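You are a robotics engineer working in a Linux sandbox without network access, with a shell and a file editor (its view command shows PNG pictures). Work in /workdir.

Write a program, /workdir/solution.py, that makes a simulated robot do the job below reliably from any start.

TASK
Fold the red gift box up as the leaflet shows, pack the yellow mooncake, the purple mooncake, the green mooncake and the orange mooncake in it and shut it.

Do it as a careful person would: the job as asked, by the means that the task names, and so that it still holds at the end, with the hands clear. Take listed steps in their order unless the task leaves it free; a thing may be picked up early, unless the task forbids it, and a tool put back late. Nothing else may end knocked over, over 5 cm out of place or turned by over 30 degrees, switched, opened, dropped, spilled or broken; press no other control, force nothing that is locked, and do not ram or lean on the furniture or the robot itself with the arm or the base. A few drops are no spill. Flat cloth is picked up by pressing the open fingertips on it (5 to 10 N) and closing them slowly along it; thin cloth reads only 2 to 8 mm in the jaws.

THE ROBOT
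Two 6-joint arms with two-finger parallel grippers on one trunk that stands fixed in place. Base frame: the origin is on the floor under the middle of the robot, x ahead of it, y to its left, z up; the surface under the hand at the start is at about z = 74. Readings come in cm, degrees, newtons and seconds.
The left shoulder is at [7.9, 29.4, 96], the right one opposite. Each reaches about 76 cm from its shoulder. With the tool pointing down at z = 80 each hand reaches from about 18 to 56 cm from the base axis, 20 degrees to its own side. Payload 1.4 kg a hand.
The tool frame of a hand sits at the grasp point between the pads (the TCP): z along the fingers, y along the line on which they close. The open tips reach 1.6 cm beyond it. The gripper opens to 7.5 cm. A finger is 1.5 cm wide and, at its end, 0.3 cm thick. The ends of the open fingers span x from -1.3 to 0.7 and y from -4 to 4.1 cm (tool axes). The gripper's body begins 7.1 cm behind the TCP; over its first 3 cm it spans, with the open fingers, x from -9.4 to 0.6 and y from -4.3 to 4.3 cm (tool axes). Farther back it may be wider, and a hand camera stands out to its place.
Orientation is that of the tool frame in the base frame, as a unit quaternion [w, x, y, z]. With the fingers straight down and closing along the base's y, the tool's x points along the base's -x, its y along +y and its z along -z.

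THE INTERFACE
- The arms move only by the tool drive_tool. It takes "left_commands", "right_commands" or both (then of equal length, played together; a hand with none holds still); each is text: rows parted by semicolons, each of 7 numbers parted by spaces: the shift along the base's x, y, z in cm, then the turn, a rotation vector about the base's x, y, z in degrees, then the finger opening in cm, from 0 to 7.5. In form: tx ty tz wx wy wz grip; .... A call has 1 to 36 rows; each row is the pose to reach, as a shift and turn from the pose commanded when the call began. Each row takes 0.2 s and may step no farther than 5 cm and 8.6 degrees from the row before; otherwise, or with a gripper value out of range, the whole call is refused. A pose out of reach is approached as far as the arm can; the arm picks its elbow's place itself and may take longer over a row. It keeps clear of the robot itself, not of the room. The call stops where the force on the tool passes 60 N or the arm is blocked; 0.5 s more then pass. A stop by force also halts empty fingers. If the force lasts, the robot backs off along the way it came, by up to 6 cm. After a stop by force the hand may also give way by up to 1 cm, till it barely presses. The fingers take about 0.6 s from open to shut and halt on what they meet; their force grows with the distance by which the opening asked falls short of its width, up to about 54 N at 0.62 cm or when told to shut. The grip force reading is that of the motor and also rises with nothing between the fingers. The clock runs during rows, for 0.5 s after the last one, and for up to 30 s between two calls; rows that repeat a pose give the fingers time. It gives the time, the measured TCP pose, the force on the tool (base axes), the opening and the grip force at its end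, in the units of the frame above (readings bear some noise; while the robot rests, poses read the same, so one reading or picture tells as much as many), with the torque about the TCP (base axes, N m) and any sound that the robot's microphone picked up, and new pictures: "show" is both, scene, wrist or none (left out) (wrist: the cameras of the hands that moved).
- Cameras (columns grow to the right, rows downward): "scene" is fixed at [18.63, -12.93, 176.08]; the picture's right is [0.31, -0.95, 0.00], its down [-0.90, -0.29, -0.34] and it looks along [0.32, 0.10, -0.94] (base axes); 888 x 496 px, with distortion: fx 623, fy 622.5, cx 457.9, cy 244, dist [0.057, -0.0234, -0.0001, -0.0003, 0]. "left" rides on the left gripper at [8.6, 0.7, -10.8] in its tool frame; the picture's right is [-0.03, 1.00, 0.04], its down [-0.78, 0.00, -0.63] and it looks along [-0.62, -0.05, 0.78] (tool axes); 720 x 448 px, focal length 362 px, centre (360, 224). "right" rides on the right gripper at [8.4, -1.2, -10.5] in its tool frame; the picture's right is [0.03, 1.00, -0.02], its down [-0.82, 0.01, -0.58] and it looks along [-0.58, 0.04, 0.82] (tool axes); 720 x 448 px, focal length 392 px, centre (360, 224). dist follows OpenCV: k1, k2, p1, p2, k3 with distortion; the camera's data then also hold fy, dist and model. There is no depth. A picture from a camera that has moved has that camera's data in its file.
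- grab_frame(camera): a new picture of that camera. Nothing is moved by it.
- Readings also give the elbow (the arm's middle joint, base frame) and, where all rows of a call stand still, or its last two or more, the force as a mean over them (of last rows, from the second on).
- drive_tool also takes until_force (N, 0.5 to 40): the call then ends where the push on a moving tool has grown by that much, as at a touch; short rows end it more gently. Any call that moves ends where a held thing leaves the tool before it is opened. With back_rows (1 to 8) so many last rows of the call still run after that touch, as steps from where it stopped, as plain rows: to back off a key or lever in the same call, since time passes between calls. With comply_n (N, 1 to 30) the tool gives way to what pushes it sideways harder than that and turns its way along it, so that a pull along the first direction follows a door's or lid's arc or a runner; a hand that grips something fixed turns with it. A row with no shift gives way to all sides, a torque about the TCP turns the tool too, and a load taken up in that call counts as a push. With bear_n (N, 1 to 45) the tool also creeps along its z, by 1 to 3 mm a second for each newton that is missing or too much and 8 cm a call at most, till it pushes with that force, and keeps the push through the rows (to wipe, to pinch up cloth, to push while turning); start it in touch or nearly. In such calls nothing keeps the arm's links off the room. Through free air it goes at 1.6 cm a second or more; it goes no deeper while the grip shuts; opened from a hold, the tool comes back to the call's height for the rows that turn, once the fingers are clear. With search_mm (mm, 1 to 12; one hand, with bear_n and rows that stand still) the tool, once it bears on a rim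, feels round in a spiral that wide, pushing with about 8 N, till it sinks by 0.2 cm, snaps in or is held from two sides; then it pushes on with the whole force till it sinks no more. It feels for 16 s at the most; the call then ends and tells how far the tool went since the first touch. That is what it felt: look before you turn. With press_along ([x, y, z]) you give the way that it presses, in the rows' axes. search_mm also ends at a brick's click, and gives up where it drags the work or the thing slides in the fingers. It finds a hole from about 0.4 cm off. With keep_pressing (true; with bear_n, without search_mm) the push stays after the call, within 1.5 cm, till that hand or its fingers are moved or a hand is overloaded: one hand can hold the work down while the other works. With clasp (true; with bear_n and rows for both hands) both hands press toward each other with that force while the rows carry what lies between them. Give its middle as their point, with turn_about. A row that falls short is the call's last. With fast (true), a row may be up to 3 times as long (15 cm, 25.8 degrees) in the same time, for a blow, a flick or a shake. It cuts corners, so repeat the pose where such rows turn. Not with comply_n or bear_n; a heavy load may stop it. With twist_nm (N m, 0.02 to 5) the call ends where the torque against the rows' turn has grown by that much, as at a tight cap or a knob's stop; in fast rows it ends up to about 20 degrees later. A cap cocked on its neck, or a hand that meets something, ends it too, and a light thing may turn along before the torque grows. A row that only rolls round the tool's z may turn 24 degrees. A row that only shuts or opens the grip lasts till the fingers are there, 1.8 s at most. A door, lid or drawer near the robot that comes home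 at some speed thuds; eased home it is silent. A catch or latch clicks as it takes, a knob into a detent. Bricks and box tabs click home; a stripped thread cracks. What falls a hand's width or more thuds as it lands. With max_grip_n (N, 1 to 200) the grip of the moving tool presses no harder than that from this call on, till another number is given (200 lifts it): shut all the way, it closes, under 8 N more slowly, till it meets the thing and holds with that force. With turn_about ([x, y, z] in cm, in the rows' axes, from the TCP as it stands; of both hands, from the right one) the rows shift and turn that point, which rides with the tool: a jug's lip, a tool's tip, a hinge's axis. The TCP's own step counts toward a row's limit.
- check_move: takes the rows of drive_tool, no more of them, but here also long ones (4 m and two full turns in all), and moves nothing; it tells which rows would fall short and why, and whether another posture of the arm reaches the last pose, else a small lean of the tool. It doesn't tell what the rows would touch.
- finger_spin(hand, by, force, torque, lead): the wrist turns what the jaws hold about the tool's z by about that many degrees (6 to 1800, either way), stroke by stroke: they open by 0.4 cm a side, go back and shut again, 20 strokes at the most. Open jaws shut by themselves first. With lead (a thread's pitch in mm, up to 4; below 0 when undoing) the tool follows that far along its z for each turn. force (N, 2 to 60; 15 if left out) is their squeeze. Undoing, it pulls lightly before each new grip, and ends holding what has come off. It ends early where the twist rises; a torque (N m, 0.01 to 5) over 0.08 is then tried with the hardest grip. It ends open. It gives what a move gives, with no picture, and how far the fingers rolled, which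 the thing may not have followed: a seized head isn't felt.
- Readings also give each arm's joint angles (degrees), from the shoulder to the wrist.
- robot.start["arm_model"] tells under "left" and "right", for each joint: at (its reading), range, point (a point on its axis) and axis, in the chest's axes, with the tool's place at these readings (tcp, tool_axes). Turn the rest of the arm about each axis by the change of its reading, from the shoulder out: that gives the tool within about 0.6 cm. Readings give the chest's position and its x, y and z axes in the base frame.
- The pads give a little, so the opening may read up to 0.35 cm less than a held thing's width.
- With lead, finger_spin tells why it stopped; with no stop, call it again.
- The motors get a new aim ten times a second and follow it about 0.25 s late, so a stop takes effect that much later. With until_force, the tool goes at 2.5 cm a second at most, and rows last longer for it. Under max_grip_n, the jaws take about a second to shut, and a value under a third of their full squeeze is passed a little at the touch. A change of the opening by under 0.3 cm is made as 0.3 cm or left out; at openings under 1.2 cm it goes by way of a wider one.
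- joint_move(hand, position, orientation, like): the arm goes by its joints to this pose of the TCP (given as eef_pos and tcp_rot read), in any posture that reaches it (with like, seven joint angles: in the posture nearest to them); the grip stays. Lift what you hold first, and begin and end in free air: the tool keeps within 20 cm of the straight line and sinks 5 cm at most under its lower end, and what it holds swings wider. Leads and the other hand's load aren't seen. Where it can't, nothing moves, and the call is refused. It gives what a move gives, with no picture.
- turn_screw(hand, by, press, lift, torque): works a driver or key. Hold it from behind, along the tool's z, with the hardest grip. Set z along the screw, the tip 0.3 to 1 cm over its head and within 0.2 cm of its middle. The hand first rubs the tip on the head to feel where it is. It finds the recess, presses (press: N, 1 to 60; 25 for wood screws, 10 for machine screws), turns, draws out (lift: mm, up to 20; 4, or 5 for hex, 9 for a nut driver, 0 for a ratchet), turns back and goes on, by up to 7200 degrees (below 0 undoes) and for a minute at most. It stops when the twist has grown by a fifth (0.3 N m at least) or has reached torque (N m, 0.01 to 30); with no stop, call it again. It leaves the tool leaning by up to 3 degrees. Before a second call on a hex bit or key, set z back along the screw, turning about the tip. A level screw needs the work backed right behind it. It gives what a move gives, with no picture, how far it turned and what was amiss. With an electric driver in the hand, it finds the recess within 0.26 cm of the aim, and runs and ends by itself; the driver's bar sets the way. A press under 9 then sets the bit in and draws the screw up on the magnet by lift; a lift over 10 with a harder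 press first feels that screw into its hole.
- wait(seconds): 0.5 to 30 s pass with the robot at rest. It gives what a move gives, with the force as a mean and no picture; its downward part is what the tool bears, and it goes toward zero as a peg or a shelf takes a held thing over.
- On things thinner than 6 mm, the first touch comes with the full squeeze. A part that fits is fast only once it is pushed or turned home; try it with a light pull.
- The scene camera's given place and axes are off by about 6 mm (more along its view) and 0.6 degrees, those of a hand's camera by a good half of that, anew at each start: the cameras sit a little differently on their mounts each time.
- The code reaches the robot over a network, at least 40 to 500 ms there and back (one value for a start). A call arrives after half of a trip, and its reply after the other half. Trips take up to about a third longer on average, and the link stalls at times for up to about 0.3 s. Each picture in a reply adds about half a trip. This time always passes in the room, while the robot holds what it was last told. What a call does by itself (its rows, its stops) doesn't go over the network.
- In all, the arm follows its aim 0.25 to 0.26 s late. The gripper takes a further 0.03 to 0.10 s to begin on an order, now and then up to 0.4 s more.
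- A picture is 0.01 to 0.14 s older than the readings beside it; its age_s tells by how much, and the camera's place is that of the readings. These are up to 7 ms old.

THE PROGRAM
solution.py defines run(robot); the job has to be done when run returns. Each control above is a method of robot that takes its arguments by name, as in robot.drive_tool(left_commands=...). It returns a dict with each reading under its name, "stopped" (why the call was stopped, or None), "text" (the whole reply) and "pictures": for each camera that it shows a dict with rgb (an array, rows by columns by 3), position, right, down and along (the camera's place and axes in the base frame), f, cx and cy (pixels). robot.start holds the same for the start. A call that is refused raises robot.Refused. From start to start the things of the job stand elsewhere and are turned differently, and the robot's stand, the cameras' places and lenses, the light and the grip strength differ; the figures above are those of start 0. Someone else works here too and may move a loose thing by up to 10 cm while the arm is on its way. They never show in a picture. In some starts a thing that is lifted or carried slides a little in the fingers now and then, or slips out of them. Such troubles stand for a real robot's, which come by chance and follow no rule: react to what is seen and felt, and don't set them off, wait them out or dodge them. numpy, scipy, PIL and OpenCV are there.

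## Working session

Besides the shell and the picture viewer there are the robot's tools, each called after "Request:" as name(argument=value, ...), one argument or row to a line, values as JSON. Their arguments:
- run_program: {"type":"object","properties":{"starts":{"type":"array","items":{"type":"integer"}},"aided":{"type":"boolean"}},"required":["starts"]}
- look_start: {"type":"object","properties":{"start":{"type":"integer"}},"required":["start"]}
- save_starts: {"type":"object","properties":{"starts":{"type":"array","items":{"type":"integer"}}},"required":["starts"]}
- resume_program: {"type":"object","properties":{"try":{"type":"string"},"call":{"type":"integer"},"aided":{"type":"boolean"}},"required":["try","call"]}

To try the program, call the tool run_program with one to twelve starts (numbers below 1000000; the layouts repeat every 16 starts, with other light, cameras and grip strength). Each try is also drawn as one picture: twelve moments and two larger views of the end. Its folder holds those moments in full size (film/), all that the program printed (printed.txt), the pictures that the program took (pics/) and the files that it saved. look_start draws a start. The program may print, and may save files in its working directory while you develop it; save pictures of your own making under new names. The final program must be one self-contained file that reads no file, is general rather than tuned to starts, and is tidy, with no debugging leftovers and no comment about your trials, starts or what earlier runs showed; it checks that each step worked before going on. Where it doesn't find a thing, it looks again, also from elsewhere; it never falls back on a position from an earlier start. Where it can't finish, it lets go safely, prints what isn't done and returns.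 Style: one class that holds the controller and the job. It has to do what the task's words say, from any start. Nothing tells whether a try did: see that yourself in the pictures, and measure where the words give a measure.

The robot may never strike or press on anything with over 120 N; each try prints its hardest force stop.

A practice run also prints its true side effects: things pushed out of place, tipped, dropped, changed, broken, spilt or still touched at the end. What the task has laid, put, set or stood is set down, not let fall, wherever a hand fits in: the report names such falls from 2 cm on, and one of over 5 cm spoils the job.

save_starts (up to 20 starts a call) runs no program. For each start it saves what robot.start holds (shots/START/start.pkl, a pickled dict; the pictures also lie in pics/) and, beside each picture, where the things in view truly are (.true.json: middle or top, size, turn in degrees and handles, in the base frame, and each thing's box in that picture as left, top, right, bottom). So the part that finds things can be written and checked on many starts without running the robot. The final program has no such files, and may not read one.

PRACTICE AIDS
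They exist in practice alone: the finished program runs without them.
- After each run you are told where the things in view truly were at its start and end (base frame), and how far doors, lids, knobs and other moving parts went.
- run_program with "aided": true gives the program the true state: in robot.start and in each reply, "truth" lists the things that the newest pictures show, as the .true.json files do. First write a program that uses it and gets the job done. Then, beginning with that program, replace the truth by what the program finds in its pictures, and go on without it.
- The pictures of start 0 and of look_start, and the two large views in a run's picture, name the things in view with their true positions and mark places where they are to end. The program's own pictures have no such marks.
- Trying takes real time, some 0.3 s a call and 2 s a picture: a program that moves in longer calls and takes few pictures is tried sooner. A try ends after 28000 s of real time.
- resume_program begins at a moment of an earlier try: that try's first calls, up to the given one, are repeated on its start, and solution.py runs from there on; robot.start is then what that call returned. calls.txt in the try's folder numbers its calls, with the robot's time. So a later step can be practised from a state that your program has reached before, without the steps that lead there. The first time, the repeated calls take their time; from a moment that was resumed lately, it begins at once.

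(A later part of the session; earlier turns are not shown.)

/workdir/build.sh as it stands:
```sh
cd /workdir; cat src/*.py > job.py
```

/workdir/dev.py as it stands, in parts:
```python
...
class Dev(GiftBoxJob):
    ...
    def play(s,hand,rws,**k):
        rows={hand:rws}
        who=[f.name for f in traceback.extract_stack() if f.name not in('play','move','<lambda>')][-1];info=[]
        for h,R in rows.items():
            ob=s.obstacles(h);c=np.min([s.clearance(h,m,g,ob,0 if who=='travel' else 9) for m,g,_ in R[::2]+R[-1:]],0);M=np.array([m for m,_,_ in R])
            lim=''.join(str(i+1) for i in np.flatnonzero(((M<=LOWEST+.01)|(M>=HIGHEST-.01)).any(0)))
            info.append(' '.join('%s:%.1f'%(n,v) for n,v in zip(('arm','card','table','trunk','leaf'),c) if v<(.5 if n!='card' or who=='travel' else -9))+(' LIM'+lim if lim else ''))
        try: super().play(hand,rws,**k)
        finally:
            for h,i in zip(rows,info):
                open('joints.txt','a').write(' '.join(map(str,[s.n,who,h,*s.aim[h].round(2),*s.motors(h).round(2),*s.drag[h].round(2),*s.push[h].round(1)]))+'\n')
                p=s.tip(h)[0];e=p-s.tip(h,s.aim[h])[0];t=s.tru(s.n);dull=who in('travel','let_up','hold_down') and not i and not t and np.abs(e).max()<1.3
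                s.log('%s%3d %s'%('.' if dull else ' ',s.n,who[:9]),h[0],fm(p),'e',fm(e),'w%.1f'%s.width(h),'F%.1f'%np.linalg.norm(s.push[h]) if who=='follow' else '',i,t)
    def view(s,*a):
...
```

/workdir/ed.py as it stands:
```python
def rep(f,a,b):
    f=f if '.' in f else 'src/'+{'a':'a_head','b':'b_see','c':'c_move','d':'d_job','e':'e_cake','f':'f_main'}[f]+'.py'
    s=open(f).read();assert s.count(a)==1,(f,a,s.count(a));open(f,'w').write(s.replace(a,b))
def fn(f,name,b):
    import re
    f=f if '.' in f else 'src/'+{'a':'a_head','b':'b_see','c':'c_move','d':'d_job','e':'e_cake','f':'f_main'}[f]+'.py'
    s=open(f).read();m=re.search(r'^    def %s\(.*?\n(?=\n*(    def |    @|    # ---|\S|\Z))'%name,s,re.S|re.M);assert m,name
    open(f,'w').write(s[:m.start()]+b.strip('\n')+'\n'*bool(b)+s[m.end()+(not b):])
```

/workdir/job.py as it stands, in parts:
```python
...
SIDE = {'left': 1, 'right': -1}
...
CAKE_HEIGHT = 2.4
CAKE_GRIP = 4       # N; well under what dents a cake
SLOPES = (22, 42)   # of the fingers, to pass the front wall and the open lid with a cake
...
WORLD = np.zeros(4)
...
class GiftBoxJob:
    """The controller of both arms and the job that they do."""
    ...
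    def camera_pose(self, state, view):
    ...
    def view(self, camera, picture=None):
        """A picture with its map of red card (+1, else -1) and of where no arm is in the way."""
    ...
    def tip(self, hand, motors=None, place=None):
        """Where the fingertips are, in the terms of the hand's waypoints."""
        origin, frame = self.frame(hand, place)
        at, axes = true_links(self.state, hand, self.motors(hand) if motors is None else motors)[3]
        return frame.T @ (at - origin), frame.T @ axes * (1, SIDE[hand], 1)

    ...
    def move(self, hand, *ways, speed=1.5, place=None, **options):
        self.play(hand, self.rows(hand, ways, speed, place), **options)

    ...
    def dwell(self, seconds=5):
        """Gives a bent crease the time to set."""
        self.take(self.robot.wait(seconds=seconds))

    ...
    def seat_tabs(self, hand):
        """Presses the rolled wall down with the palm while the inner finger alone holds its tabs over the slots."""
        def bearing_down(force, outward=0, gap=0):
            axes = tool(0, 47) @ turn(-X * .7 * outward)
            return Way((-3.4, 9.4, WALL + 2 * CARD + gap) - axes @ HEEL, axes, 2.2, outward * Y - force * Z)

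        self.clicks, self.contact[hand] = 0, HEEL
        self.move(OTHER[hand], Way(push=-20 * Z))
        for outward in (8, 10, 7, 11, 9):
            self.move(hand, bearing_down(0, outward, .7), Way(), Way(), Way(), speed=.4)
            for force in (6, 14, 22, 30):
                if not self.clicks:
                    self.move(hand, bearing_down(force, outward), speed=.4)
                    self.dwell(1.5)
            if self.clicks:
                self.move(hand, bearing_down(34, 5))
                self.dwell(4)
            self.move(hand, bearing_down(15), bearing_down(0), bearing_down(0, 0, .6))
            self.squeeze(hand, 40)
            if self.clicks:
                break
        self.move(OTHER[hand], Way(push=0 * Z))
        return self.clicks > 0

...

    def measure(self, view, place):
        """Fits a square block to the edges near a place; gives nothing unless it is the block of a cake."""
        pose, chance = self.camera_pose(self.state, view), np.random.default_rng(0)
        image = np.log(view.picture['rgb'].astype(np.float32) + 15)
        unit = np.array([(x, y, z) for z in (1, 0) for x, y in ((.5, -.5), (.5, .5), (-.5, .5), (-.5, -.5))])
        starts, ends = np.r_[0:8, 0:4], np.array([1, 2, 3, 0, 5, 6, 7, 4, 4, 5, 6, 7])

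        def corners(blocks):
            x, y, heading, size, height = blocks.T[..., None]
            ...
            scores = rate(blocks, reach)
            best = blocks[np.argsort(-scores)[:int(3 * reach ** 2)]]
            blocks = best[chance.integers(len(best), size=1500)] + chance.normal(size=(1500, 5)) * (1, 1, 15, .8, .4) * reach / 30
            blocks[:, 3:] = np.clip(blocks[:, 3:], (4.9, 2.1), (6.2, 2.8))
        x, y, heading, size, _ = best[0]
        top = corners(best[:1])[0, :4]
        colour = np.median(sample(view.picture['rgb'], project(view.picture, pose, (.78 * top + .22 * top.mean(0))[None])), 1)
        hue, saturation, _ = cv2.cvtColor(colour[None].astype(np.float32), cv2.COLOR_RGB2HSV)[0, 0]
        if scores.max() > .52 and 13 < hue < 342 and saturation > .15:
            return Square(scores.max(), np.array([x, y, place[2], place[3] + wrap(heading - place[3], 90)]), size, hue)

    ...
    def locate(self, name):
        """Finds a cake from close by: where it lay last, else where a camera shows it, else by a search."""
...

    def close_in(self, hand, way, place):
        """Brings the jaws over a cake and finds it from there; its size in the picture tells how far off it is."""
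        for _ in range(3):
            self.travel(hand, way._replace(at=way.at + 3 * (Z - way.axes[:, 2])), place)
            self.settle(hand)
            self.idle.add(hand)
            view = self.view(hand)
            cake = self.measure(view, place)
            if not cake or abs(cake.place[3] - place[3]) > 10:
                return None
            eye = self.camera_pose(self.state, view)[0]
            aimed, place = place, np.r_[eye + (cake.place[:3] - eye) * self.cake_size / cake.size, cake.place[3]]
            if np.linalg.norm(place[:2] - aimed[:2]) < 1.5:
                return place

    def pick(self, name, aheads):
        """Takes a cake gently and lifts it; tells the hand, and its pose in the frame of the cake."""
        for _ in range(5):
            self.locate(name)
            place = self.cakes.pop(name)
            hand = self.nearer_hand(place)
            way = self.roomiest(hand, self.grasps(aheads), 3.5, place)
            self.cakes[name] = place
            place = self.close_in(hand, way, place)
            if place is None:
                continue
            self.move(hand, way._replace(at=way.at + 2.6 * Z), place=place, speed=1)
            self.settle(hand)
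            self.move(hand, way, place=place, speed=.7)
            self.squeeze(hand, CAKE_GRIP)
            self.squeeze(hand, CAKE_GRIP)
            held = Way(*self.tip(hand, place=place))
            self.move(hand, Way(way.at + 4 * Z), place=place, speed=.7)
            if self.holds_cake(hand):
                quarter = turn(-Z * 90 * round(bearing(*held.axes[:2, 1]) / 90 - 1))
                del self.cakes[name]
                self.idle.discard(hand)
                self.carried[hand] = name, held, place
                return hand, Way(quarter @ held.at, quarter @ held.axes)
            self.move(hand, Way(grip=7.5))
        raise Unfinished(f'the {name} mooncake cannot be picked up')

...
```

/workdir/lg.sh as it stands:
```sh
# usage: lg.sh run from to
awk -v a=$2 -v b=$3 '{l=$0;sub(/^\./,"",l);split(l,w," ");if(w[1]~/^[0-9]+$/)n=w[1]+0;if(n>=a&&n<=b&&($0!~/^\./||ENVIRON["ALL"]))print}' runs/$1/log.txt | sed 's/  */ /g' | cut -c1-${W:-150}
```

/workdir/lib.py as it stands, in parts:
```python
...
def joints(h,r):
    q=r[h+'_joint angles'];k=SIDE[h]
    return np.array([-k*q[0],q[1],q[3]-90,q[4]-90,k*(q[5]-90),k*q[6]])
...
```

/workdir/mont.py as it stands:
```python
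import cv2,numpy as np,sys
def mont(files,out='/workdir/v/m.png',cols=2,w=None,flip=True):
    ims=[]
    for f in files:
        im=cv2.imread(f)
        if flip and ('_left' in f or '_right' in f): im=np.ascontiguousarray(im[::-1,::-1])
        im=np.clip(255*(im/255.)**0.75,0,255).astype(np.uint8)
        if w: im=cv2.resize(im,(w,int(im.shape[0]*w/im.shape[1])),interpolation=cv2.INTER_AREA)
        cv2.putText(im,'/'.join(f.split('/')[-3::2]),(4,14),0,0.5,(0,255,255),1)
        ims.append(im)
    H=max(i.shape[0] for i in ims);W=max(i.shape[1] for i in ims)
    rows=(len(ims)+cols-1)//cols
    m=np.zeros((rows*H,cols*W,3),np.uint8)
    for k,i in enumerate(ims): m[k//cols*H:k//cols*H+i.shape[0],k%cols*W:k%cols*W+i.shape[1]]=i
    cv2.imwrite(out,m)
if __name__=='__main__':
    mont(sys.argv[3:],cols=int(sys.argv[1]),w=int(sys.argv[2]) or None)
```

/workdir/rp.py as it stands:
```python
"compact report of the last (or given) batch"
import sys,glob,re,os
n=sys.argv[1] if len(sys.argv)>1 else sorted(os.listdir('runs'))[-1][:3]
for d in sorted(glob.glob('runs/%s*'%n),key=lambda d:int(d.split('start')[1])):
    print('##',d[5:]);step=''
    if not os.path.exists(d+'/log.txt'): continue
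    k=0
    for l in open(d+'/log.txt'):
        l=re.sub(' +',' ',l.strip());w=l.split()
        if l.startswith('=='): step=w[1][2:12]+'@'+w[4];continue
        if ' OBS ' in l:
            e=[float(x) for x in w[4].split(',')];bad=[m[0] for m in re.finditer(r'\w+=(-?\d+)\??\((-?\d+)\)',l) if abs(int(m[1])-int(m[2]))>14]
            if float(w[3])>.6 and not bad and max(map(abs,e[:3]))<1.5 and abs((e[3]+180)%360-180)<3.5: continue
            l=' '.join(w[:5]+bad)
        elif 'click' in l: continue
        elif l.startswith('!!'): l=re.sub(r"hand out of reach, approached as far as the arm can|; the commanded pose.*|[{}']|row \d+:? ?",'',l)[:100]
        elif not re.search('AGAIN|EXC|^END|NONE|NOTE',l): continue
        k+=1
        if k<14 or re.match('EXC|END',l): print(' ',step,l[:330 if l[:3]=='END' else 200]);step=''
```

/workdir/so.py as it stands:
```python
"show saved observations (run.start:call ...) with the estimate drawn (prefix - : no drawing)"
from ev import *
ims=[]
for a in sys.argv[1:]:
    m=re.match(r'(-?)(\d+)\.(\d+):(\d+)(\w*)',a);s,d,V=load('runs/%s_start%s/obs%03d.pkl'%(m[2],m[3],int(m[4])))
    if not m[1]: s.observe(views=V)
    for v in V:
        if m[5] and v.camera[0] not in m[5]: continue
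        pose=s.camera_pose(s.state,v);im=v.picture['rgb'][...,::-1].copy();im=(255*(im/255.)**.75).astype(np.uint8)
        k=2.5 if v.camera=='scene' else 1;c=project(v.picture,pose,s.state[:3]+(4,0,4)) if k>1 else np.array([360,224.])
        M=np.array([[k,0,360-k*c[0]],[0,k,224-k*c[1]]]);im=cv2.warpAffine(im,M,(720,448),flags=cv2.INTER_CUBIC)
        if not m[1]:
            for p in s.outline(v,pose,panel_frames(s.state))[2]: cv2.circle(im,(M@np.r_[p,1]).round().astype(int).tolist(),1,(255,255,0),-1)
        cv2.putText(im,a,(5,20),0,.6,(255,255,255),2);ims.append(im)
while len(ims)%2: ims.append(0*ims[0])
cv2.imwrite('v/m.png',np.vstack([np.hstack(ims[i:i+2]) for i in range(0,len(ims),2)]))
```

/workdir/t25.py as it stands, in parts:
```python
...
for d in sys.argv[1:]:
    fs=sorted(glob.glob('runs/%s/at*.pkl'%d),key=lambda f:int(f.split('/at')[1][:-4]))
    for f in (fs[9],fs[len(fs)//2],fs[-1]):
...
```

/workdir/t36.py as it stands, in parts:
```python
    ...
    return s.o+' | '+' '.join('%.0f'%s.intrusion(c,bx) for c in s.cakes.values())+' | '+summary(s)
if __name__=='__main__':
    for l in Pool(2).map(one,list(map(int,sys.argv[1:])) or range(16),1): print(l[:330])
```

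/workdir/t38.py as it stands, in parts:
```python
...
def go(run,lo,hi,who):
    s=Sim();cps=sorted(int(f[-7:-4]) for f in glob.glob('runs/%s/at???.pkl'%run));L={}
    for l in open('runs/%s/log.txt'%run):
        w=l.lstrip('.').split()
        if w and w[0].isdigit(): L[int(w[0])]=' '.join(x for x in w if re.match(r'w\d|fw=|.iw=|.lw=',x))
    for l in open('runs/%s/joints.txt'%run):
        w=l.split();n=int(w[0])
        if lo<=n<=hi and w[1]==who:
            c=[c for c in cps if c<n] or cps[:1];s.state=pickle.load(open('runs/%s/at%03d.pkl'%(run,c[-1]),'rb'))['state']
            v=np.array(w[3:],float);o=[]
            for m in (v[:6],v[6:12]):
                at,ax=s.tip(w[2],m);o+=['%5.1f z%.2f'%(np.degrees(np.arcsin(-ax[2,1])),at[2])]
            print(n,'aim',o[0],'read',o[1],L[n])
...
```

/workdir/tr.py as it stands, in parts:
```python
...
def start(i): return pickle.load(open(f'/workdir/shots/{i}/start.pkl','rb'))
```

Request:
resume_program(
  try="112_start21",
  call=602,
  aided=true,
)

```text
start 21: the program ran to its end; ended at 1095 s after 36 calls; force stops 0; side effects: none; picture: runs/119_start21/film.png
truly, at the start (base frame, cm): red gift box middle [32.4, -5.8, 75.0], turned -108.0 degrees; yellow mooncake middle [38.5, 33.1, 76.0], turned -167.0 degrees; red gift box inside top [32.7, -5.9, 75.1], turned -108.0 degrees; purple mooncake middle [34.0, -49.9, 76.0], turned 70.0 degrees; green mooncake middle [47.4, -32.9, 76.0], turned -75.0 degrees; orange mooncake middle [50.1, 15.8, 76.0], turned 141.0 degrees; red gift box right wall top middle [27.2, -21.5, 75.0], turned to 0.0 degrees (shut 90.0, open 0.0); red gift box right back ear middle [37.5, -20.5, 75.0], turned to 0.0 degrees (shut 90.0, open 0.0); red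 gift box right outer wall middle [28.3, -18.2, 75.0], turned to 0.0 degrees (shut 90.0, open 0.0); red gift box right inner wall middle [26.2, -24.7, 75.0], turned to 0.0 degrees (shut 90.0, open 0.0); red gift box right lid wing middle [47.1, -22.2, 75.0], turned to 0.0 degrees (shut 90.0, open 0.0); red gift box right front ear middle [19.6, -14.6, 75.0], turned to -0.0 degrees (shut 90.0, open 0.0); red gift box back wall middle [41.5, -8.8, 75.0], turned to -0.0 degrees (shut 90.0, open 0.0); red gift box lid middle [50.4, -11.7, 75.0], turned to -0.0 degrees (shut 90.0, open 0.0); red gift box front wall middle [23.3, -2.9, 75.0], turned to 0.0 degrees (shut 90.0, open 0.0); red gift box left inner wall middle [38.5, 13.1, 75.0], turned to 0.0 degrees (shut 90.0, open 0.0)
truly, at the end (base frame, cm): red gift box middle [44.1, 0.3, 75.0], turned -93.0 degrees; yellow mooncake middle [38.2, 32.8, 76.0], turned -169.0 degrees; red gift box inside top [44.5, 0.3, 75.1], turned -93.0 degrees; purple mooncake middle [34.0, -49.9, 76.0], turned 70.0 degrees; green mooncake middle [47.2, -3.3, 76.3], turned -93.0 degrees; orange mooncake middle [47.4, 4.0, 76.3], turned 85.0 degrees; red gift box front wall middle [37.6, 0.6, 78.1], turned to 89.1 degrees (shut 90.0, open 0.0); red gift box right wall top middle [43.6, -9.2, 81.3], turned to 92.7 degrees (shut 90.0, open 0.0); red gift box lid middle [50.7, 0.0, 87.5], turned to -0.6 degrees (shut 90.0, open 0.0); red gift box right inner wall middle [43.6, -8.8, 78.1], turned to 86.7 degrees (shut 90.0, open 0.0); red gift box right outer wall middle [43.6, -9.5, 78.1], turned to 89.6 degrees (shut 90.0, open 0.0); red gift box left wall top middle [44.5, 9.8, 81.3], turned to 90.1 degrees (shut 90.0, open 0.0);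 red gift box right lid wing middle [50.2, -11.0, 87.6], turned to 0.0 degrees (shut 90.0, open 0.0); red gift box tuck flap middle [50.9, 0.0, 96.5], turned to 0.1 degrees (shut 90.0, open 0.0); red gift box back wall middle [50.5, 0.0, 78.1], turned to 89.1 degrees (shut 90.0, open 0.0); red gift box left inner wall middle [44.5, 9.4, 78.2], turned to 89.2 degrees (shut 90.0, open 0.0)
truly, parts that move: red gift box right wall top turns from 90 (shut) to 0 (open) degrees: 0 at the start, 0 to 92.7 on the way, 92.7 at the end; red gift box right back ear turns from 90 (shut) to 0 (open) degrees: 0 at the start, 0 to 0 on the way, 0 at the end; red gift box right outer wall turns from 90 (shut) to 0 (open) degrees: 0 at the start, 0 to 89.6 on the way, 89.6 at the end; red gift box right inner wall turns from 90 (shut) to 0 (open) degrees: 0 at the start, 0 to 86.7 on the way, 86.7 at the end; red gift box right lid wing turns from 90 (shut) to 0 (open) degrees: 0 at the start, 0 to 0 on the way, 0 at the end; red gift box right front ear turns from 90 (shut) to 0 (open) degrees: -0 at the start, -0 to -0 on the way, -0 at the end; red gift box back wall turns from 90 (shut) to 0 (open) degrees: -0 at the start, -0 to 89.1 on the way, 89.1 at the end; red gift box lid turns from 90 (shut) to 0 (open) degrees: -0 at the start, -0.6 to -0 on the way, -0.6 at the end
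{'max_grip_n': 1} 5.74 1.8 None (array([ 0.4,  0. , -1.1]), 0)
{} 5.74 2.3 None (array([ 0.1,  0. , -1.2]), 2)
{} 5.74 2.4 None (array([ 0.5, -0.1, -1. ]), 1)
{} 5.74 2.1 None (array([ 0.6, -0.1, -1. ]), 1)
{} 5.74 2.4 None (array([ 0.5, -0.2, -1. ]), 1)
{} 7.51 0.1 None (array([ 0.4, -0.2, -1.1]), 0)
{'max_grip_n': 2} 5.74 2.4 None (array([ 0.4, -0.2, -1.1]), 0)
{} 5.74 2.1 None (array([ 0.1, -0.1, -1.1]), 2)
{} 5.74 2.3 None (array([ 0.6, -0.1, -1. ]), 1)
{} 5.74 2.9 None (array([ 0.5, -0.1, -1. ]), 1)
{} 5.74 2.4 None (array([ 0.3, -0.2, -1.1]), 0)
{} 7.51 0.0 None (array([ 0.2, -0.2, -1. ]), 0)
{'max_grip_n': 3} 5.71 5.2 None (array([ 0.1, -0.2, -1. ]), 0)
{} 5.71 5.3 None (array([-0.1, -0.2, -1. ]), 2)
{} 5.71 5.0 None (array([ 0.4, -0.2, -0.9]), 1)
{} 5.71 5.6 None (array([ 0.3, -0.2, -0.9]), 1)
{} 5.71 5.3 None (array([ 0.2, -0.1, -1. ]), 0)
{} 7.48 0.1 None (array([ 0.1, -0.2, -1.1]), 0)
```

```bash
cd /workdir && python3 - <<'E'
from ed import *
rep('a',"CAKE_GRIP = 4       # N; well under what dents a cake","CAKE_GRIP = 2       # N; well under what dents a cake, as the jaws pass it at the touch")
E
sed -i "s/'w%.1f'%s.width(h),/'w%.1f'%s.width(h)+(' g%.1f'%s.reading[h+'_gripper_force'] if who=='pick' else ''),/" dev.py; W=130 sh lg.sh 102_start12 610 640 | head -30; ls runs/102_start12/pics | sed -n 1,3p; ls runs/102_start12/pics | wc -l; grep -n " W \|!!" runs/102_start12/log.txt | cut -c1-140 | head -40
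```

```text
 610 put l 3.6,3.6,1.3 e 0.1,-0.2,0.2 w5.3 table:-0.3 gre(48.5 3.6 75.0 89 t1)
 611 put l 3.6,3.5,1.3 e 0.1,-0.2,0.3 w6.2 table:-0.3 box(44.9 0.4 73.5 -1 t0)
 612 put l 2.5,3.2,10.7 e 0.6,-0.5,0.7 w6.2 
 613 put l 2.5,3.3,10.7 e 0.6,-0.5,0.7 w7.5 gre[3.5 3.3 1.4]
-- pack the orange mooncake 615 
 617 MEAS yel d0.6 0.59 err 0.2,-1.2 y-0 sz0.2 h39
 619 settle r -3.2,50.9,6.0 e 0.3,0.1,0.1 w7.5 
 620 settle r -3.1,50.9,6.0 e 0.4,0.1,0.2 w7.5 
 621 settle r -3.3,50.9,5.9 e 0.2,0.1,0.1 w7.5 
 622 settle r -3.4,50.8,5.9 e 0.1,-0.0,0.0 w7.5 
 623 MEAS yel d1.2 NONE
 625 MEAS yel d1.2 0.60 err -0.5,-0.5 y1 sz0.1 h40
 627 settle r -4.0,50.4,6.3 e 0.2,0.4,0.4 w7.5 
 628 settle r -3.8,50.5,6.4 e 0.3,0.4,0.5 w7.5 
 629 settle r -4.0,50.2,6.0 e 0.1,0.2,0.1 w7.5 
 630 settle r -4.1,50.1,5.9 e 0.1,0.1,0.0 w7.5 
 631 MEAS yel d0.7 NONE
 633 MEAS yel d0.7 0.62 err -0.3,-0.7 y0 sz0.2 h39
 635 settle r -3.8,50.3,5.9 e 0.1,0.1,0.0 w7.5 
 636 settle r -3.8,50.2,6.0 e 0.2,0.0,0.1 w7.5 
 637 settle r -3.8,50.2,6.0 e 0.2,0.0,0.1 w7.5 
 638 settle r -3.8,50.4,6.0 e 0.1,0.2,0.1 w7.5 
 639 MEAS yel d0.7 NONE
000_left.json
000_left.png
000_right.json
346
105:   !! {'right hand out of reach, approached as far as the arm can': "row 1 (row 1: the arm can't take that pose from this posture; short
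198:   !! {'stopped': 'stopped in row 6 (right hand): the held thing left the tool; the commanded pose is now the measured one'}
491:  W 0.0,-8.0,-6.0 w2.18 90.4 60.6 Y9.144 z0.239 90.0 0 
493:  W 0.0,-8.0,-14.0 w2.21 90.3 62.8 Y9.143 z0.217 89.8 0 
495:  W 0.0,-8.0,-22.0 w2.21 90.0 69.0 Y9.146 z0.151 89.6 0 
497:  W 0.0,-8.0,-30.0 w2.21 89.7 80.1 Y9.144 z0.024 89.5 0 
498:   !! {'heard': 'click, click'}
537:  W -0.0,8.0,-6.0 w2.28 89.9 71.7 Y9.147 z0.121 89.6 0 
538:   !! {'heard': 'click, click'}
540:  W -0.0,8.0,-14.0 w2.28 89.7 82.4 Y9.140 z-0.004 89.6 0 2
542:  W -0.0,5.0,-34.0 w2.21 89.6 95.0 Y9.146 z-0.156 89.6 0 2
```

```bash
cd /workdir && sed -n 486,510p runs/102_start12/log.txt | sed 's/  */ /g' | cut -c1-150; ls runs/102_start12/pics | grep -E "^6[12]" ; grep -n "pics" so.py rp.py | head
```

```text
 514 squeeze l -6.7,4.4,1.2 e -0.2,0.1,-0.1 w0.2 box(47.8 2.6 73.5 -1 t0) rwt=59
 515 hold_fron l -6.6,4.4,1.2 e -0.2,0.1,0.8 w0.2 
 516 seat_tabs l -7.2,4.8,0.4 e -0.8,0.5,-0.0 w0.2 
 517 seat_tabs r 2.7,11.7,1.7 e -0.7,1.4,-0.4 w2.2 box(48.6 1.9 73.5 -2 t0) riw=120
 518 seat_tabs r 2.8,11.6,1.4 e -0.5,1.4,-0.0 w2.2 
 W 0.0,-8.0,-6.0 w2.18 90.4 60.6 Y9.144 z0.239 90.0 0 
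 520 seat_tabs r 2.6,11.8,1.1 e -0.7,1.5,-0.3 w2.2 rwt=62 bw=83
 W 0.0,-8.0,-14.0 w2.21 90.3 62.8 Y9.143 z0.217 89.8 0 
 522 seat_tabs r 2.2,11.9,0.5 e -1.2,1.7,-1.0 w2.2 riw=115 rwt=65
 W 0.0,-8.0,-22.0 w2.21 90.0 69.0 Y9.146 z0.151 89.6 0 
 524 seat_tabs r 2.0,12.0,-0.0 e -1.4,1.8,-1.4 w2.2 riw=109 rwt=72
 W 0.0,-8.0,-30.0 w2.21 89.7 80.1 Y9.144 z0.024 89.5 0 
 !! {'heard': 'click, click'}
 526 seat_tabs r 3.0,10.1,1.8 e -0.4,0.7,-0.2 w2.2 box(48.7 1.9 73.9 -2 t3) fw=86 riw=99 rwt=80 bw=88
 527 squeeze r 2.9,10.4,1.8 e -0.4,1.0,-0.2 w0.9 
 528 seat_tabs l -5.7,3.7,1.2 e 0.7,-0.6,0.7 w0.2 
 529 let_go l -5.4,5.0,9.4 e 0.7,-0.3,0.8 w2.6 riw=101
 530 fold_side r 1.9,10.2,0.9 e -1.5,0.8,-1.1 w0.9 box(47.5 2.0 73.6 0 t0)
-- lock the left wall 530 
.531 travel l -5.0,20.4,15.0 e 0.3,-0.0,0.3 w7.5 
 533 OBS ls 0.87 -0.4,0.4,-0.3,0.4 fw=88 bw=85 lfe=77 lbe=82 liw=23 rfe=90 rbe=90 rlw=15 row=89 rwt=87(79) riw=93(101) 1.4s
-- fold the left outer wall 533 
.534 travel l -1.5,22.5,5.1 e -0.5,-0.0,-0.2 w4.5 
 535 raise_sid l -1.3,22.6,2.4 e -0.3,-0.0,0.1 w4.5 
 536 settle l -0.9,22.5,2.5 e 0.1,-0.1,0.1 w4.5 
621_right.json
621_right.png
622_scene.json
622_scene.png
624_left.json
624_left.png
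```

```bash
cd /workdir && python3 - <<'E'
from ed import *
rep('d',"""            if self.clicks:
                self.move(hand, bearing_down(34, 5))
                self.dwell(4)""","""            seated = self.clicks > 0
            if seated:
                self.move(hand, bearing_down(34, 5))
                self.dwell(4)""")
rep('d',"""            if self.clicks:
                break
        self.move(OTHER""","""            if seated:
                break
        self.move(OTHER""")
rep('d',"for force in (6, 14, 22, 30):","for force in (6, 14, 22, 29, 35):")
E
ls runs/102_start12/pics | grep -E "^6[3-9].*png" | tr '\n' ' '; tail -3 runs/102_start12/calls.txt
```

```text
630_left.png 640_right.png 641_scene.png 657_left.png 659_right.png 665_right.png 667_right.png 673_right.png 675_right.png 681_right.png 684_right.png 690_right.png 692_right.png 698_right.png 870 1426.4 s drive_tool
871 1426.5 s grab_frame
872 1426.7 s grab_frame
```

```bash
cd /workdir && grep -n "NOTE\|EXC\|END\|==" runs/102_start12/log.txt | cut -c1-260; python3 mont.py 2 640 runs/102_start12/pics/659_right.png runs/102_start12/pics/665_right.png
```

```text
1:== s.survey() from call 0 t 0.0
26:== s.make_room() from call 24 t 35.1
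180:== s.fold_end_walls() from call 185 t 246.8
284:== s.fold_ears() from call 298 t 518.5
431:== s.fold_side_walls() from call 454 t 798.1
553:== s.pack_cakes() from call 580 t 1032.5
629:NOTE 655 the orange mooncake cannot be picked up
634:NOTE refind 659
682:NOTE 707 the orange mooncake cannot be picked up
687:NOTE refind 711
735:NOTE 759 the orange mooncake cannot be picked up
740:NOTE refind 763
786:NOTE 809 the orange mooncake cannot be picked up
791:NOTE refind 813
838:NOTE 860 the orange mooncake cannot be picked up
843:NOTE refind 864
850:EXC Unfinished('I could not pack the orange mooncake') [('pack_cakes', 1869), ('until', 92), ('until', 1740)]
851:END 872 t1426 box(44.9 0.4 73.5 -1 t0) yel(42.4 -50.5 74.6 -31 t0) pur(35.4 -59.8 74.6 42 t0) gre[3.5 3.3 1.4] ora(48.7 34.6 74.6 98 t0) lfe=90 lwt=92 low=90 liw=87 fw=89 riw=100 lbe=90 rwt=79 rfe=90 bw=89 row=90 rbe=90 rlw=15
```

View /workdir/v/m.png

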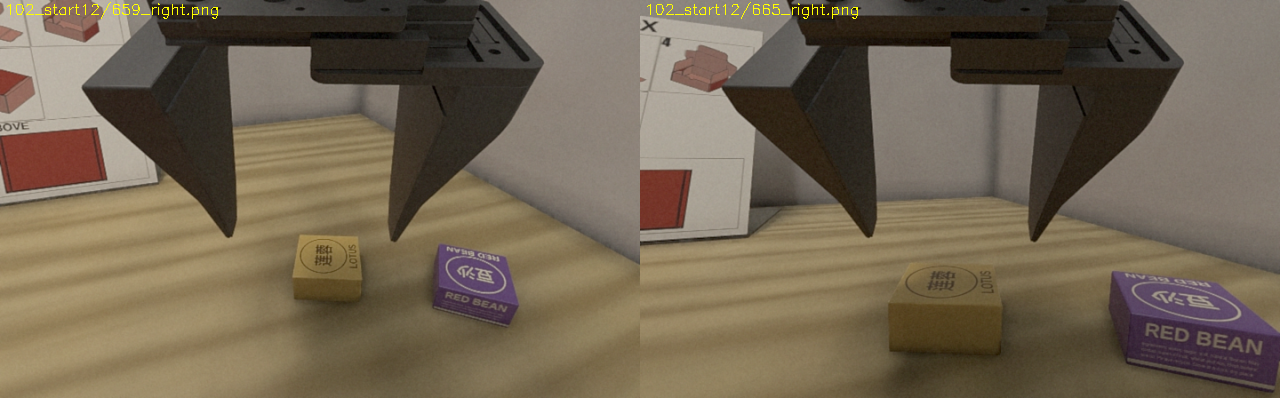

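```bash
cd /workdir && sed -n 1,150p src/b_see.py
```

```text
View = namedtuple('View', 'camera picture motors red shade free')
Square = namedtuple('Square', 'score place size hue')


class Unfinished(Exception):
    """A step that could not be done."""


class GiftBoxJob:
    """The controller of both arms and the job that they do."""

    def __init__(self, robot):
        self.robot = robot
        self.reading = robot.start
        self.state = np.zeros(len(FIRST_SPREAD))
        self.state[2] = TABLE
        self.doubt = np.diag(FIRST_SPREAD ** 2)
        self.commanded = {hand: self.read_tcp(hand) for hand in SIDE}
        self.aim = {hand: self.motors(hand) for hand in SIDE}
        self.grip = dict.fromkeys(SIDE, 7.5)
        self.push = {hand: np.zeros(3) for hand in SIDE}
        self.contact = {hand: np.zeros(3) for hand in SIDE}     # where the hand bears its downward push
        self.drag = {hand: np.zeros(6) for hand in SIDE}
        self.trim = {hand: np.zeros(6) for hand in SIDE}
        self.adrift = set()
        self.idle = set(SIDE)
        self.holding = set()
        self.red_level = {}
        self.leaflet = None
        self.table_front = None
        self.cake_size = 5.5
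        self.sizes_seen = []
        self.cakes = {}
        self.packed = set()
        self.carried = {}
        self.first = 'left'
        self.clicks = 0
        self.locked = set()

    # ------------------------------------------------------------------------ readings

    def take(self, reading):
        self.reading = reading
        self.clicks += (reading.get('heard') or '').count('click')

    def read_tcp(self, hand):
        w, x, y, z = self.reading[hand + '_tcp_rot']
        return np.array(self.reading[hand + '_eef_pos']), Rotation.from_quat([x, y, z, w]).as_matrix()

    def motors(self, hand):
        q, k = self.reading[hand + '_joint angles'], SIDE[hand]
        return np.array([-k * q[0], q[1], q[3] - 90, q[4] - 90, k * (q[5] - 90), k * q[6]])

    def width(self, hand):
        return self.reading[hand + '_width']

    def angle(self, panel):
        return self.state[CREASE[panel]]

    def body(self, hand, motors=None, grip=None):
        """The arm as spheres, the fingers first."""
        motors = self.motors(hand) if motors is None else motors
        finger = FINGER + (0, (self.width(hand) if grip is None or hand in self.carried else grip) / 2, 0, 0)
        load = [(x, y, -.6 * x - .5, 1.3) for x in (-1.8, 1.8) for y in (-1.9, 1.9) if hand in self.carried]
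        gripper = np.vstack([finger, finger * (1, -1, 1, 1), PALM * (1, SIDE[hand], 1, 1), *load])
        parts = zip((gripper, WRIST, LOWER_LINK, UPPER_LINK), true_links(self.state, hand, motors)[::-1])
        return np.vstack([np.c_[part[:, :3] @ axes.T + at, part[:, 3]] for part, (at, axes) in parts])

    # ------------------------------------------------------------------------ seeing

    def camera_pose(self, state, view):
        picture = view.picture
        at = np.array(picture['position'], float)
        axes = np.array([picture['right'], picture['down'], picture['along']], float).T
        if view.camera in SIDE:
            read, read_axes = links(view.camera, view.motors)[3]
            tip, tip_axes = true_links(state, view.camera, view.motors)[3]
            fix = tip_axes @ read_axes.T
            at, axes = tip + fix @ (at - read), fix @ axes
        error = state[MOUNT[view.camera]] + state[JITTER[view.camera]]
        return at + axes @ error[:3], axes @ turn(error[3:])

    def view(self, camera, picture=None):
        """A picture with its map of red card (+1, else -1) and of where no arm is in the way."""
        picture = picture or self.robot.grab_frame(camera=camera)['pictures'][camera]
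        red = redness(picture['rgb'])
        if camera not in self.red_level and (red > .33).mean() > (.005 if camera == 'scene' else .04):
            self.red_level[camera] = np.median(red[red > .33])
        red = np.clip((red - self.red_level.get(camera, .43) + .1) / .06, -1, 1).astype(np.float32)
        shade = np.log(cv2.GaussianBlur(picture['rgb'][..., 0].astype(np.float32), (0, 0), .9) + 20)
        view = View(camera, picture, self.motors(camera) if camera in SIDE else None, red, shade, np.ones_like(red))
        pose = self.camera_pose(self.state, view)
        arms = np.vstack([self.body(hand) for hand in SIDE if hand != camera])
        for spheres, share in ((self.cake_spheres(), .01), (arms, 0)):
            depths = (spheres[:, :3] - pose[0]) @ pose[1][:, 2]
            for pixel, depth, radius in zip(project(picture, pose, spheres[:, :3]), depths, spheres[:, 3]):
                if depth > radius + 1:
                    cv2.circle(view.free, pixel.astype(int).tolist(), int(picture['f'] * (radius + .8) / depth), share, -1)
        if camera in SIDE:
            tip, axes = true_links(self.state, camera, view.motors)[3]
            finger = np.array([[.8, -.2, .3], [.8, .6, .3], [-1, -.2, .3], [-9, -.2, -5.6], [.8, -.2, -9],
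                               [.8, 2.9, -6], [.8, 2.9, -9], [-9, 2.9, -6]]) + Y * self.width(camera) / 2
            palm = np.array([[x, y, z] for x in (-9, .8) for y in (-4.8, 4.8) for z in (-6.7, -14)])
            for part in (finger, finger * (1, -1, 1), palm):
                hull = cv2.convexHull(project(picture, pose, part @ axes.T + tip).astype(np.int32))
                cv2.fillConvexPoly(view.free, hull, 0)
        return view

    def cake_spheres(self):
        spots = [(*(cake[:3] + turn(Z * cake[3]) @ (x, y, 1.2)), 1.3) for cake in self.cakes.values()
                 for x in (-1.9, 0, 1.9) for y in (-1.9, 0, 1.9)]
        return np.array(spots).reshape(-1, 4)

    def outline(self, view, pose, frames):
        """Rim points in view: panel, place, pixel, outward normal, and whether red ends there or just changes its shade."""
        turns, shifts = frames
        eye = np.einsum('pji,pj->pi', turns, pose[0] - shifts)
        panel = RIM[:, 0].astype(int)
        facing = np.sign(eye[panel, 2:] - CARD / 2)
        points = np.einsum('pij,pj->pi', turns[panel], np.c_[RIM[:, 1:3], (1 + facing) * CARD / 2]) + shifts[panel]
        outward = np.einsum('pij,pj->pi', turns[panel, :, :2], RIM[:, 3:5])
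        through = -facing * turns[panel, :, 2]
        pixel, along, within, behind = project(view.picture, pose, np.array(
            [points, points + .1 * np.cross(outward, through), points - outward, points + CARD * through]))
        normal = (along - pixel)[:, ::-1] * (1, -1)
        normal /= np.linalg.norm(normal, axis=1, keepdims=True) + 1e-9
        face = ((pixel - within) * normal).sum(1)
        normal *= np.sign(face)[:, None]
        cut_shows = (RIM[:, 5] > 0) & (((behind - pixel) * normal).sum(1) > 2.2)
        depth = (points - pose[0]) @ pose[1][:, 2]
        keep = np.flatnonzero((np.abs(face) > 2) & (depth > 3) & (sample(view.free, pixel[None])[0] > .99))
        rays = points[keep] - pose[0]
        beside = rays + (normal[keep] @ pose[1][:, :2].T) * (.25 + depth[keep, None] * 2 / view.picture['f'])

        def hits(rays):
            local = rays @ turns
            reach = (CARD / 2 - eye[:, 2:]) / (local[..., 2] + 1e-9)
            spots = eye[:, None, :2] + local[..., :2] * reach[..., None]
            hit = (BOUNDS[..., :2] @ spots.transpose(0, 2, 1) < BOUNDS[..., 2:] + .05).all(1) & (reach > 0)
            hit &= np.arange(len(NAMES))[:, None] != panel[keep]
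            return np.where(hit, reach, np.inf)

        beyond = hits(beside)
        ends = cut_shows[keep] | np.isinf(beyond.min(0))
        askew = np.abs((turns[beyond.argmin(0), :, 2] * through[keep]).sum(1)) < .85
        shows = (hits(rays).min(0) > 1) & (ends | askew)
        keep = keep[shows]
        return panel[keep], points[keep], pixel[keep], normal[keep], ends[shows]

    @staticmethod
```

```bash
cd /workdir && cat sim.py | cut -c1-220; cat ed.py; grep -l "measure" t*.py
```

```text
from job import *
import traceback,tr
np.set_printoptions(suppress=True,linewidth=220,precision=1)
def fm(v): return ','.join('%.1f'%x for x in v)
class R: pass
class Sim(GiftBoxJob):
    def __init__(s,place=(44,0,74,0),**ang):
        r=R();r.start=tr.start(0);s.aim=None;r.Refused=KeyError
        super().__init__(r);s.state[:4]=place;s.leaflet=np.array([80,0,74,0.]);s.warn=[];s.set(**ang)
        for h in SIDE: s.aim[h]=s.solve(h,Way((33,34,97),tool(0,15)),WORLD)
    def set(s,**ang):
        for n,i in CREASE.items():
            a=''.join(x[0] for x in n.split()) if n!='lid' else 'lid'
            if a in ang: s.state[i]=ang[a]
            if n[:4] in('left','righ') and a[1:] in ang: s.state[i]=ang[a[1:]]
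    def motors(s,h): return s.aim[h] if s.aim else super().motors(h)
    def width(s,h): return s.grip[h]
    def put(s,h,way,tips=False):
        m=s.solve(h,way);s.aim[h]=m;s.grip[h]=way.grip if way.grip is not None else s.grip[h];at,ax=s.tip(h)
        c=s.clearance(h,m,s.grip[h],s.obstacles(h),0 if tips else 9)
        return np.r_[np.linalg.norm(at-way.at),np.linalg.norm(turn_of(ax@way.axes.T)),c]
    def gaps(s,h,skip=2.0):
        "gap of the hand (without the last cm of the fingers) to each panel"
        b=s.body(h);tip,ax=true_links(s.state,h,s.aim[h])[3];b=b[(b[:,:3]-tip)@ax[:,2]<-skip]
        T,S=panel_frames(s.state);o={}
        for i,n in enumerate(NAMES):
            l=(b[:,:3]-S[i])@T[i];out=np.maximum((BOUNDS[i,:,:2]@l[:,:2].T-BOUNDS[i,:,2:]).max(0),0)
            o[n]=(np.hypot(out,l[:,2]-.15)-.15-b[:,3]).min()
        return o
    def near(s,h,lim=.3,skip=2.0): return ' '.join('%s:%.1f'%(''.join(x[0] for x in n.split()),g) for n,g in s.gaps(h,skip).items() if g<lim)
    def solve(s,h,way,place=None):
        m=super().solve(h,way,place);at,ax=s.tip(h,m,place)
        s.miss=np.maximum(getattr(s,'miss',0),[np.linalg.norm(at-way.at),np.linalg.norm(turn_of(ax@way.axes.T))]);return m
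    def play(s,h,rows,**k):
        who='>'.join(f.name for f in traceback.extract_stack() if f.name not in('play','move','<module>','<lambda>','attempt'))
        ob=s.obstacles(h);c=np.min([s.clearance(h,m,g,ob,0 if who.endswith('travel') else 9) for m,g,_ in rows[::2]+rows[-1:]],0)
        w=' '.join('%s:%.1f'%(n,v) for n,v in zip(('arm','card','table','trunk','leaf'),c) if v<(.3 if n!='card' or who.endswith('travel') else -9))
        if s.miss[0]>.3 or s.miss[1]>5: w+=' miss %.1fcm %.0fdeg'%tuple(s.miss)
        if getattr(s,'watch',None) and not who.endswith('travel'):
            o={}
            for r in rows:
                s.aim[h],s.grip[h]=r[:2]
                for n,g in s.gaps(h).items(): o[n]=min(g,o.get(n,9))
            w+=''.join(' %s:%.1f'%(''.join(x[0] for x in n.split()),g) for n,g in o.items() if g<1.2 and re.search(s.watch,n))
        if w: s.warn.append('%s %s %s'%(who,h[0],w))
        s.miss=np.zeros(2);s.aim[h],s.grip[h],s.push[h]=rows[-1]
    def room(s,*a,**k):
        m=getattr(s,'miss',np.zeros(2));r=super().room(*a,**k);s.miss=m;return r
    def bench(s,*a):
        r=super().bench(*a);s.miss=np.zeros(2);s.__dict__.setdefault('B',[]).append(r[[0,1,3]].astype(int).tolist());return r
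    def settle(s,h): pass
    def view(s,*a): pass
    def observe(s,*a,**k): s.doubt=np.diag(np.minimum(np.diag(s.doubt),1));return .9
    def dwell(s,*a): s.clicks=1
    def refind(s): pass
    def pinch(s,h,*a): s.squeeze(h,50)
def rep(f,a,b):
    f=f if '.' in f else 'src/'+{'a':'a_head','b':'b_see','c':'c_move','d':'d_job','e':'e_cake','f':'f_main'}[f]+'.py'
    s=open(f).read();assert s.count(a)==1,(f,a,s.count(a));open(f,'w').write(s.replace(a,b))
def fn(f,name,b):
    import re
    f=f if '.' in f else 'src/'+{'a':'a_head','b':'b_see','c':'c_move','d':'d_job','e':'e_cake','f':'f_main'}[f]+'.py'
    s=open(f).read();m=re.search(r'^    def %s\(.*?\n(?=\n*(    def |    @|    # ---|\S|\Z))'%name,s,re.S|re.M);assert m,name
    open(f,'w').write(s[:m.start()]+b.strip('\n')+'\n'*bool(b)+s[m.end()+(not b):])
t15.py
t36.py
```

```bash
cd /workdir && sh build.sh && cat > t39.py <<'E'
import sys,glob,json,pickle,re,os
src=open('job.py').read().replace("scores.max() > .52 and 13 < hue < 342 and saturation > .15","True")
exec(src);import tr
class R: pass
def load(run):
    d='runs/'+run;g=[int(l.split()[0]) for l in open(d+'/calls.txt') if 'grab' in l]
    P=sorted((p for p in glob.glob(d+'/pics/*.png') if '/000_' not in p),key=lambda p:int(p.split('/')[-1].split('_')[0]));pic=dict(zip(g,P))
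    J=[l.split() for l in open(d+'/joints.txt')];ats=sorted((int(re.search(r'at(\d+)',p)[1]),p) for p in glob.glob(d+'/at*.pkl'))
    L=open(d+'/log.txt').read().split('\n')
    for i,l in enumerate(L):
        if 'MEAS' in l and ('settle' in L[i-1] or 'close_in' in L[i-1]):
            n=int(l.split()[0]);r=R();r.start=tr.start(0);s=GiftBoxJob(r);D=pickle.load(open([p for k,p in ats if k<=n][-1],'rb'));s.__dict__.update(D)
            h=pic[n].split('_')[-1][:-4];M={k:np.array([j for j in J if int(j[0])<=n and j[2]==k][-1][9:15],float) for k in SIDE}
            s.motors=lambda k,M=M:M[k];p=json.load(open(pic[n][:-3]+'json'));p['rgb']=cv2.imread(pic[n])[...,::-1].copy()
            e=[v for k,v in D['T'].items() if k.startswith(l.split()[2]) and 'cake' in k][0]
            yield n,s,h,p,e,l
if __name__=='__main__':
  for run in sys.argv[1:]:
    o=[]
    for n,s,h,p,e,l in list(load(run))[:8]:
        s.cakes={};v=s.view(h,p);pl=np.r_[e['centre'][:2],s.state[2],e['yaw']]
        if np.linalg.norm(s.tip(h,place=WORLD)[0][:2]*(1,SIDE[h])-pl[:2])>5: continue
        c=s.measure(v,pl);eye=s.camera_pose(s.state,v)[0];u=(pl[:3]-eye)[:2];u/=np.linalg.norm(u)
        z=[s.measure(v,pl+np.r_[k*u[1],-k*u[0],0,0]).score for k in (5,-9)]
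        o.append('%s %.2f e%.1f s%.1f (%.2f %.2f)'%(e['name'][0],c.score,np.linalg.norm(c.place[:2]-pl[:2]),c.size-e['size'][0],*z))
    print(run,' | '.join(o),flush=True)
E
python3 t39.py 102_start12 102_start1 102_start2 102_start9 102_start14 2>&1 | cut -c1-400 | tail
```

```text
102_start12 y 0.34 e2.8 s0.4 (0.33 0.57) | o 0.72 e0.6 s0.0 (0.39 0.29) | g 0.64 e0.7 s0.1 (0.31 0.20) | g 0.62 e0.7 s-0.0 (0.29 0.24) | y 0.46 e0.9 s0.2 (0.36 0.44) | y 0.45 e0.8 s0.1 (0.35 0.44) | y 0.47 e1.1 s0.2 (0.47 0.45)
102_start1 g 0.74 e0.2 s0.1 (0.47 0.38) | p 0.71 e0.4 s0.0 (0.42 0.52) | o 0.66 e0.8 s0.2 (0.41 0.52) | y 0.57 e0.4 s0.1 (0.38 0.29) | p 0.73 e0.6 s0.0 (0.43 0.47)
102_start2 p 0.69 e1.3 s0.0 (0.48 0.29) | g 0.69 e0.4 s0.1 (0.37 0.33) | y 0.59 e0.3 s0.0 (0.46 0.30) | o 0.65 e1.2 s-0.0 (0.38 0.38) | y 0.53 e0.9 s0.2 (0.35 0.22)
102_start9 g 0.65 e0.1 s-0.0 (0.57 0.52) | p 0.52 e4.0 s0.1 (0.48 0.36) | o 0.75 e0.7 s0.1 (0.38 0.45) | o 0.66 e1.4 s0.3 (0.35 0.33) | y 0.61 e0.3 s0.0 (0.42 0.59) | p 0.72 e0.7 s0.1 (0.41 0.27)
102_start14 y 0.67 e1.0 s0.3 (0.51 0.48) | p 0.74 e1.0 s0.2 (0.51 0.51) | g 0.73 e1.0 s0.1 (0.46 0.52) | p 0.68 e1.4 s0.3 (0.43 0.36) | o 0.70 e0.7 s-0.1 (0.46 0.43) | y 0.68 e1.3 s0.3 (0.55 0.46) | g 0.72 e0.7 s0.0 (0.52 0.52)
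```

```bash
cd /workdir && python3 - <<'E'
from ed import *
rep('e','''def measure(self, view, place):''','''def measure(self, view, place, leniency=0):''')
rep('e',"scores.max() > .52 and","scores.max() > .52 - leniency and")
rep('e',"def close_in(self, hand, way, place):","def close_in(self, hand, way, place, leniency):")
rep('e',"""            cake = self.measure(view, place)
""","""            cake = self.measure(view, place, leniency)
""")
rep('e',"""        for _ in range(5):
            self.locate(name)""","""        for leniency in (0, .08, .12, .16, .2):     # in the hand's shadow a cake may hardly stand out from the table
            self.locate(name)""")
rep('e',"self.close_in(hand, way, place)","self.close_in(hand, way, place, leniency)")
E
cat > t40.py <<'E'
import sys,glob,re
from job import sin,cos
for d in sorted(sum((glob.glob('runs/%s*'%a) for a in sys.argv[1:]),[])):
    try: L=open(d+'/log.txt').read()
    except: continue
    for part in L.split('-- tuck the lid in')[1:2]:
        lid,tf=0,64;o=[];b=[]
        for l in part.split('\n'):
            if 'OBS' in l and not o: e=l.split()[4]
            if 'steer' not in l: continue
            m=re.search(r'lid=(-?\d+)',l);lid=int(m[1]) if m else lid
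            m=re.search(r'tf=(-?\d+)',l);tf=int(m[1]) if m else tf
            m=re.search(r'box\((\S+) \S+ \S+ (\S+)',l)
            if m: b.append(m[1]+'/'+m[2])
            if 53<lid<74 and '%d/%d'%(lid,tf) not in o and tf>85: o.append('%d/%d'%(lid,tf))
        m=re.findall(r'box\((\S+) \S+ \S+ (\S+)',L.split('-- tuck the lid in')[0])
        print(d[5:],e,*o,'| box',m and '/'.join(m[-1]),*b[:4])
E
python3 t40.py 097 098 102 | cut -c1-200
```

```text
098_start0 0.2,-0.4,-0.2,0.4 55/115 59/115 69/109 71/109 | box )/744
098_start11 0.2,-0.0,-0.0,-0.4 54/116 57/116 55/116 65/110 70/105 73/105 | box )/803
102_start1 0.6,-0.1,-0.3,0.1 54/123 58/118 61/114 71/108 | box )/832
102_start10 0.3,0.8,-0.1,0.5 54/115 62/108 67/108 70/106 72/106 | box )/808
102_start13 0.5,0.2,-0.1,0.3 54/117 57/117 70/106 72/106 | box )/761
102_start14 0.4,0.0,-0.2,0.2 54/104 67/92 71/92 | box )/787 44.2/3
102_start15 -0.1,0.4,-0.1,0.2 57/116 60/116 60/113 65/113 69/113 72/110 | box )/775
102_start2 -0.1,0.4,-0.1,0.5 54/97 54/105 54/111 54/116 56/116 68/107 71/104 71/107 | box )/763 45.8/9
102_start3 1.2,-0.2,0.0,0.1 54/93 54/99 54/103 54/113 54/116 56/116 59/116 70/108 72/108 | box )/763
102_start7 0.0,0.0,0.0,-0.2 54/112 57/110 67/102 71/102 | box )/798 44.7/-3 45.0/-4 44.5/-1
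102_start9 0.1,-0.1,0.1,-0.4 54/90 54/93 54/102 54/110 54/116 57/116 60/116 64/112 68/112 71/110 | box )/740
```

```bash
cd /workdir && W=130 sh lg.sh 111_start6 277 310 | head -34; cat t20.py | cut -c1-200
```

```text
 277 OBS ls 0.95 0.0,-0.7,-0.2,-0.8 fw=21 bw=65 llw=22 0.4s
 279 push_fron l -11.1,3.8,1.9 e 0.0,0.3,-0.1 w5.7 
 280 settle l -11.2,3.5,1.9 e -0.0,-0.0,-0.1 w5.7 
 283 push_fron l -9.0,3.2,2.0 e -0.0,-0.3,-0.0 w5.7 
 284 follow l -8.3,3.3,3.1 e 0.3,-0.2,0.4 w5.4 F2.6 fw=32
 285 follow l -8.1,3.2,3.5 e 0.1,-0.3,0.1 w5.4 F1.8 fw=36
 286 follow l -7.9,3.2,3.9 e -0.1,-0.3,-0.1 w5.4 F2.1 fw=40
 287 follow l -7.3,3.3,4.5 e 0.0,-0.2,-0.2 w5.2 F2.7 fw=48
 288 follow l -6.7,3.4,5.2 e 0.1,-0.1,-0.1 w5.2 F3.2 fw=57
 289 follow l -6.2,3.6,5.4 e 0.1,0.1,-0.4 w5.2 F3.6 box(45.8 4.1 73.2 -3 t0) fw=60
 290 follow l -5.9,3.8,5.7 e -0.1,0.3,-0.6 w5.2 F4.0 
 291 follow l -5.3,4.1,5.9 e -0.2,0.6,-0.5 w5.2 F4.2 box(46.3 4.2 73.2 -5 t0) fw=65
 292 follow l -4.6,4.2,6.0 e -0.1,0.7,-0.5 w5.2 F4.5 fw=71
 293 follow l -4.1,4.3,5.9 e -0.3,0.8,-0.6 w5.2 F4.7 box(46.7 4.3 73.2 -7 t0) fw=74
 294 follow l -3.6,4.2,5.7 e -0.5,0.7,-0.7 w5.2 F5.1 fw=77
 295 follow l -3.0,4.4,5.3 e -0.5,0.9,-0.9 w5.2 F5.7 box(47.1 4.3 73.2 -10 t0) fw=79
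 296 follow l -2.6,4.5,4.8 e -0.8,1.0,-1.1 w5.2 F6.0 
 297 follow l -2.6,4.6,3.9 e -1.3,1.1,-1.7 w5.2 F6.2 box(47.5 4.3 73.2 -12 t0) fw=71
 298 follow l -2.4,4.6,3.1 e -1.7,1.1,-2.0 w5.2 F6.2 fw=66
 299 follow l -2.2,4.6,2.4 e -2.0,1.1,-2.2 w5.2 F5.4 
 301 push_fron l -6.7,3.6,5.8 e -0.1,0.1,0.0 w5.1 fw=41
 302 push_fron l -7.7,3.6,10.0 e -0.0,-0.0,0.1 w5.1 
 305 OBS ls 0.93 -0.1,-0.7,-0.2,0.2 fw=42 bw=64 llw=22 1.0s
 306 let_go r 2.6,8.8,6.9 e -0.2,0.3,-0.0 w3.5 
== s.bend_side_flap('left') from call 306 t 536.9
-- fold the left inner wall 306 
 309 lever l 0.2,20.2,1.1 e -0.1,0.2,-0.2 w7.5 
 310 settle l 0.3,20.2,1.2 e -0.0,0.1,-0.1 w7.5 
from t23 import *
def one(i):
    T=tr.truth(i);b=T['red gift box'];s=Sim((*b['centre'][:2],b['centre'][2]-.15,wrap(b['yaw']+90)))
    s.leaflet=pickle.load(open('leaf.pkl','rb'))[i];s.leaflet[2]=s.state[2]
    s.table_front=s.on_table(s.obstacles('left')[0].data)[:,0].min()+2
    o='%d '%i
    try: s.fold_end_walls();s.fold_ears();s.fold_side_walls();s.fold_lid_flaps();s.close_box()
    except Unfinished as e: o+='EXC %s '%e
    if len(sys.argv)==2: print(s.state[:4],[w for w in s.warn if "leaf" in w])
    return o+str(s.B)+summary(s)
for l in Pool(2).map(one,list(map(int,sys.argv[1:])) or range(16),1): print(l[:400])
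```

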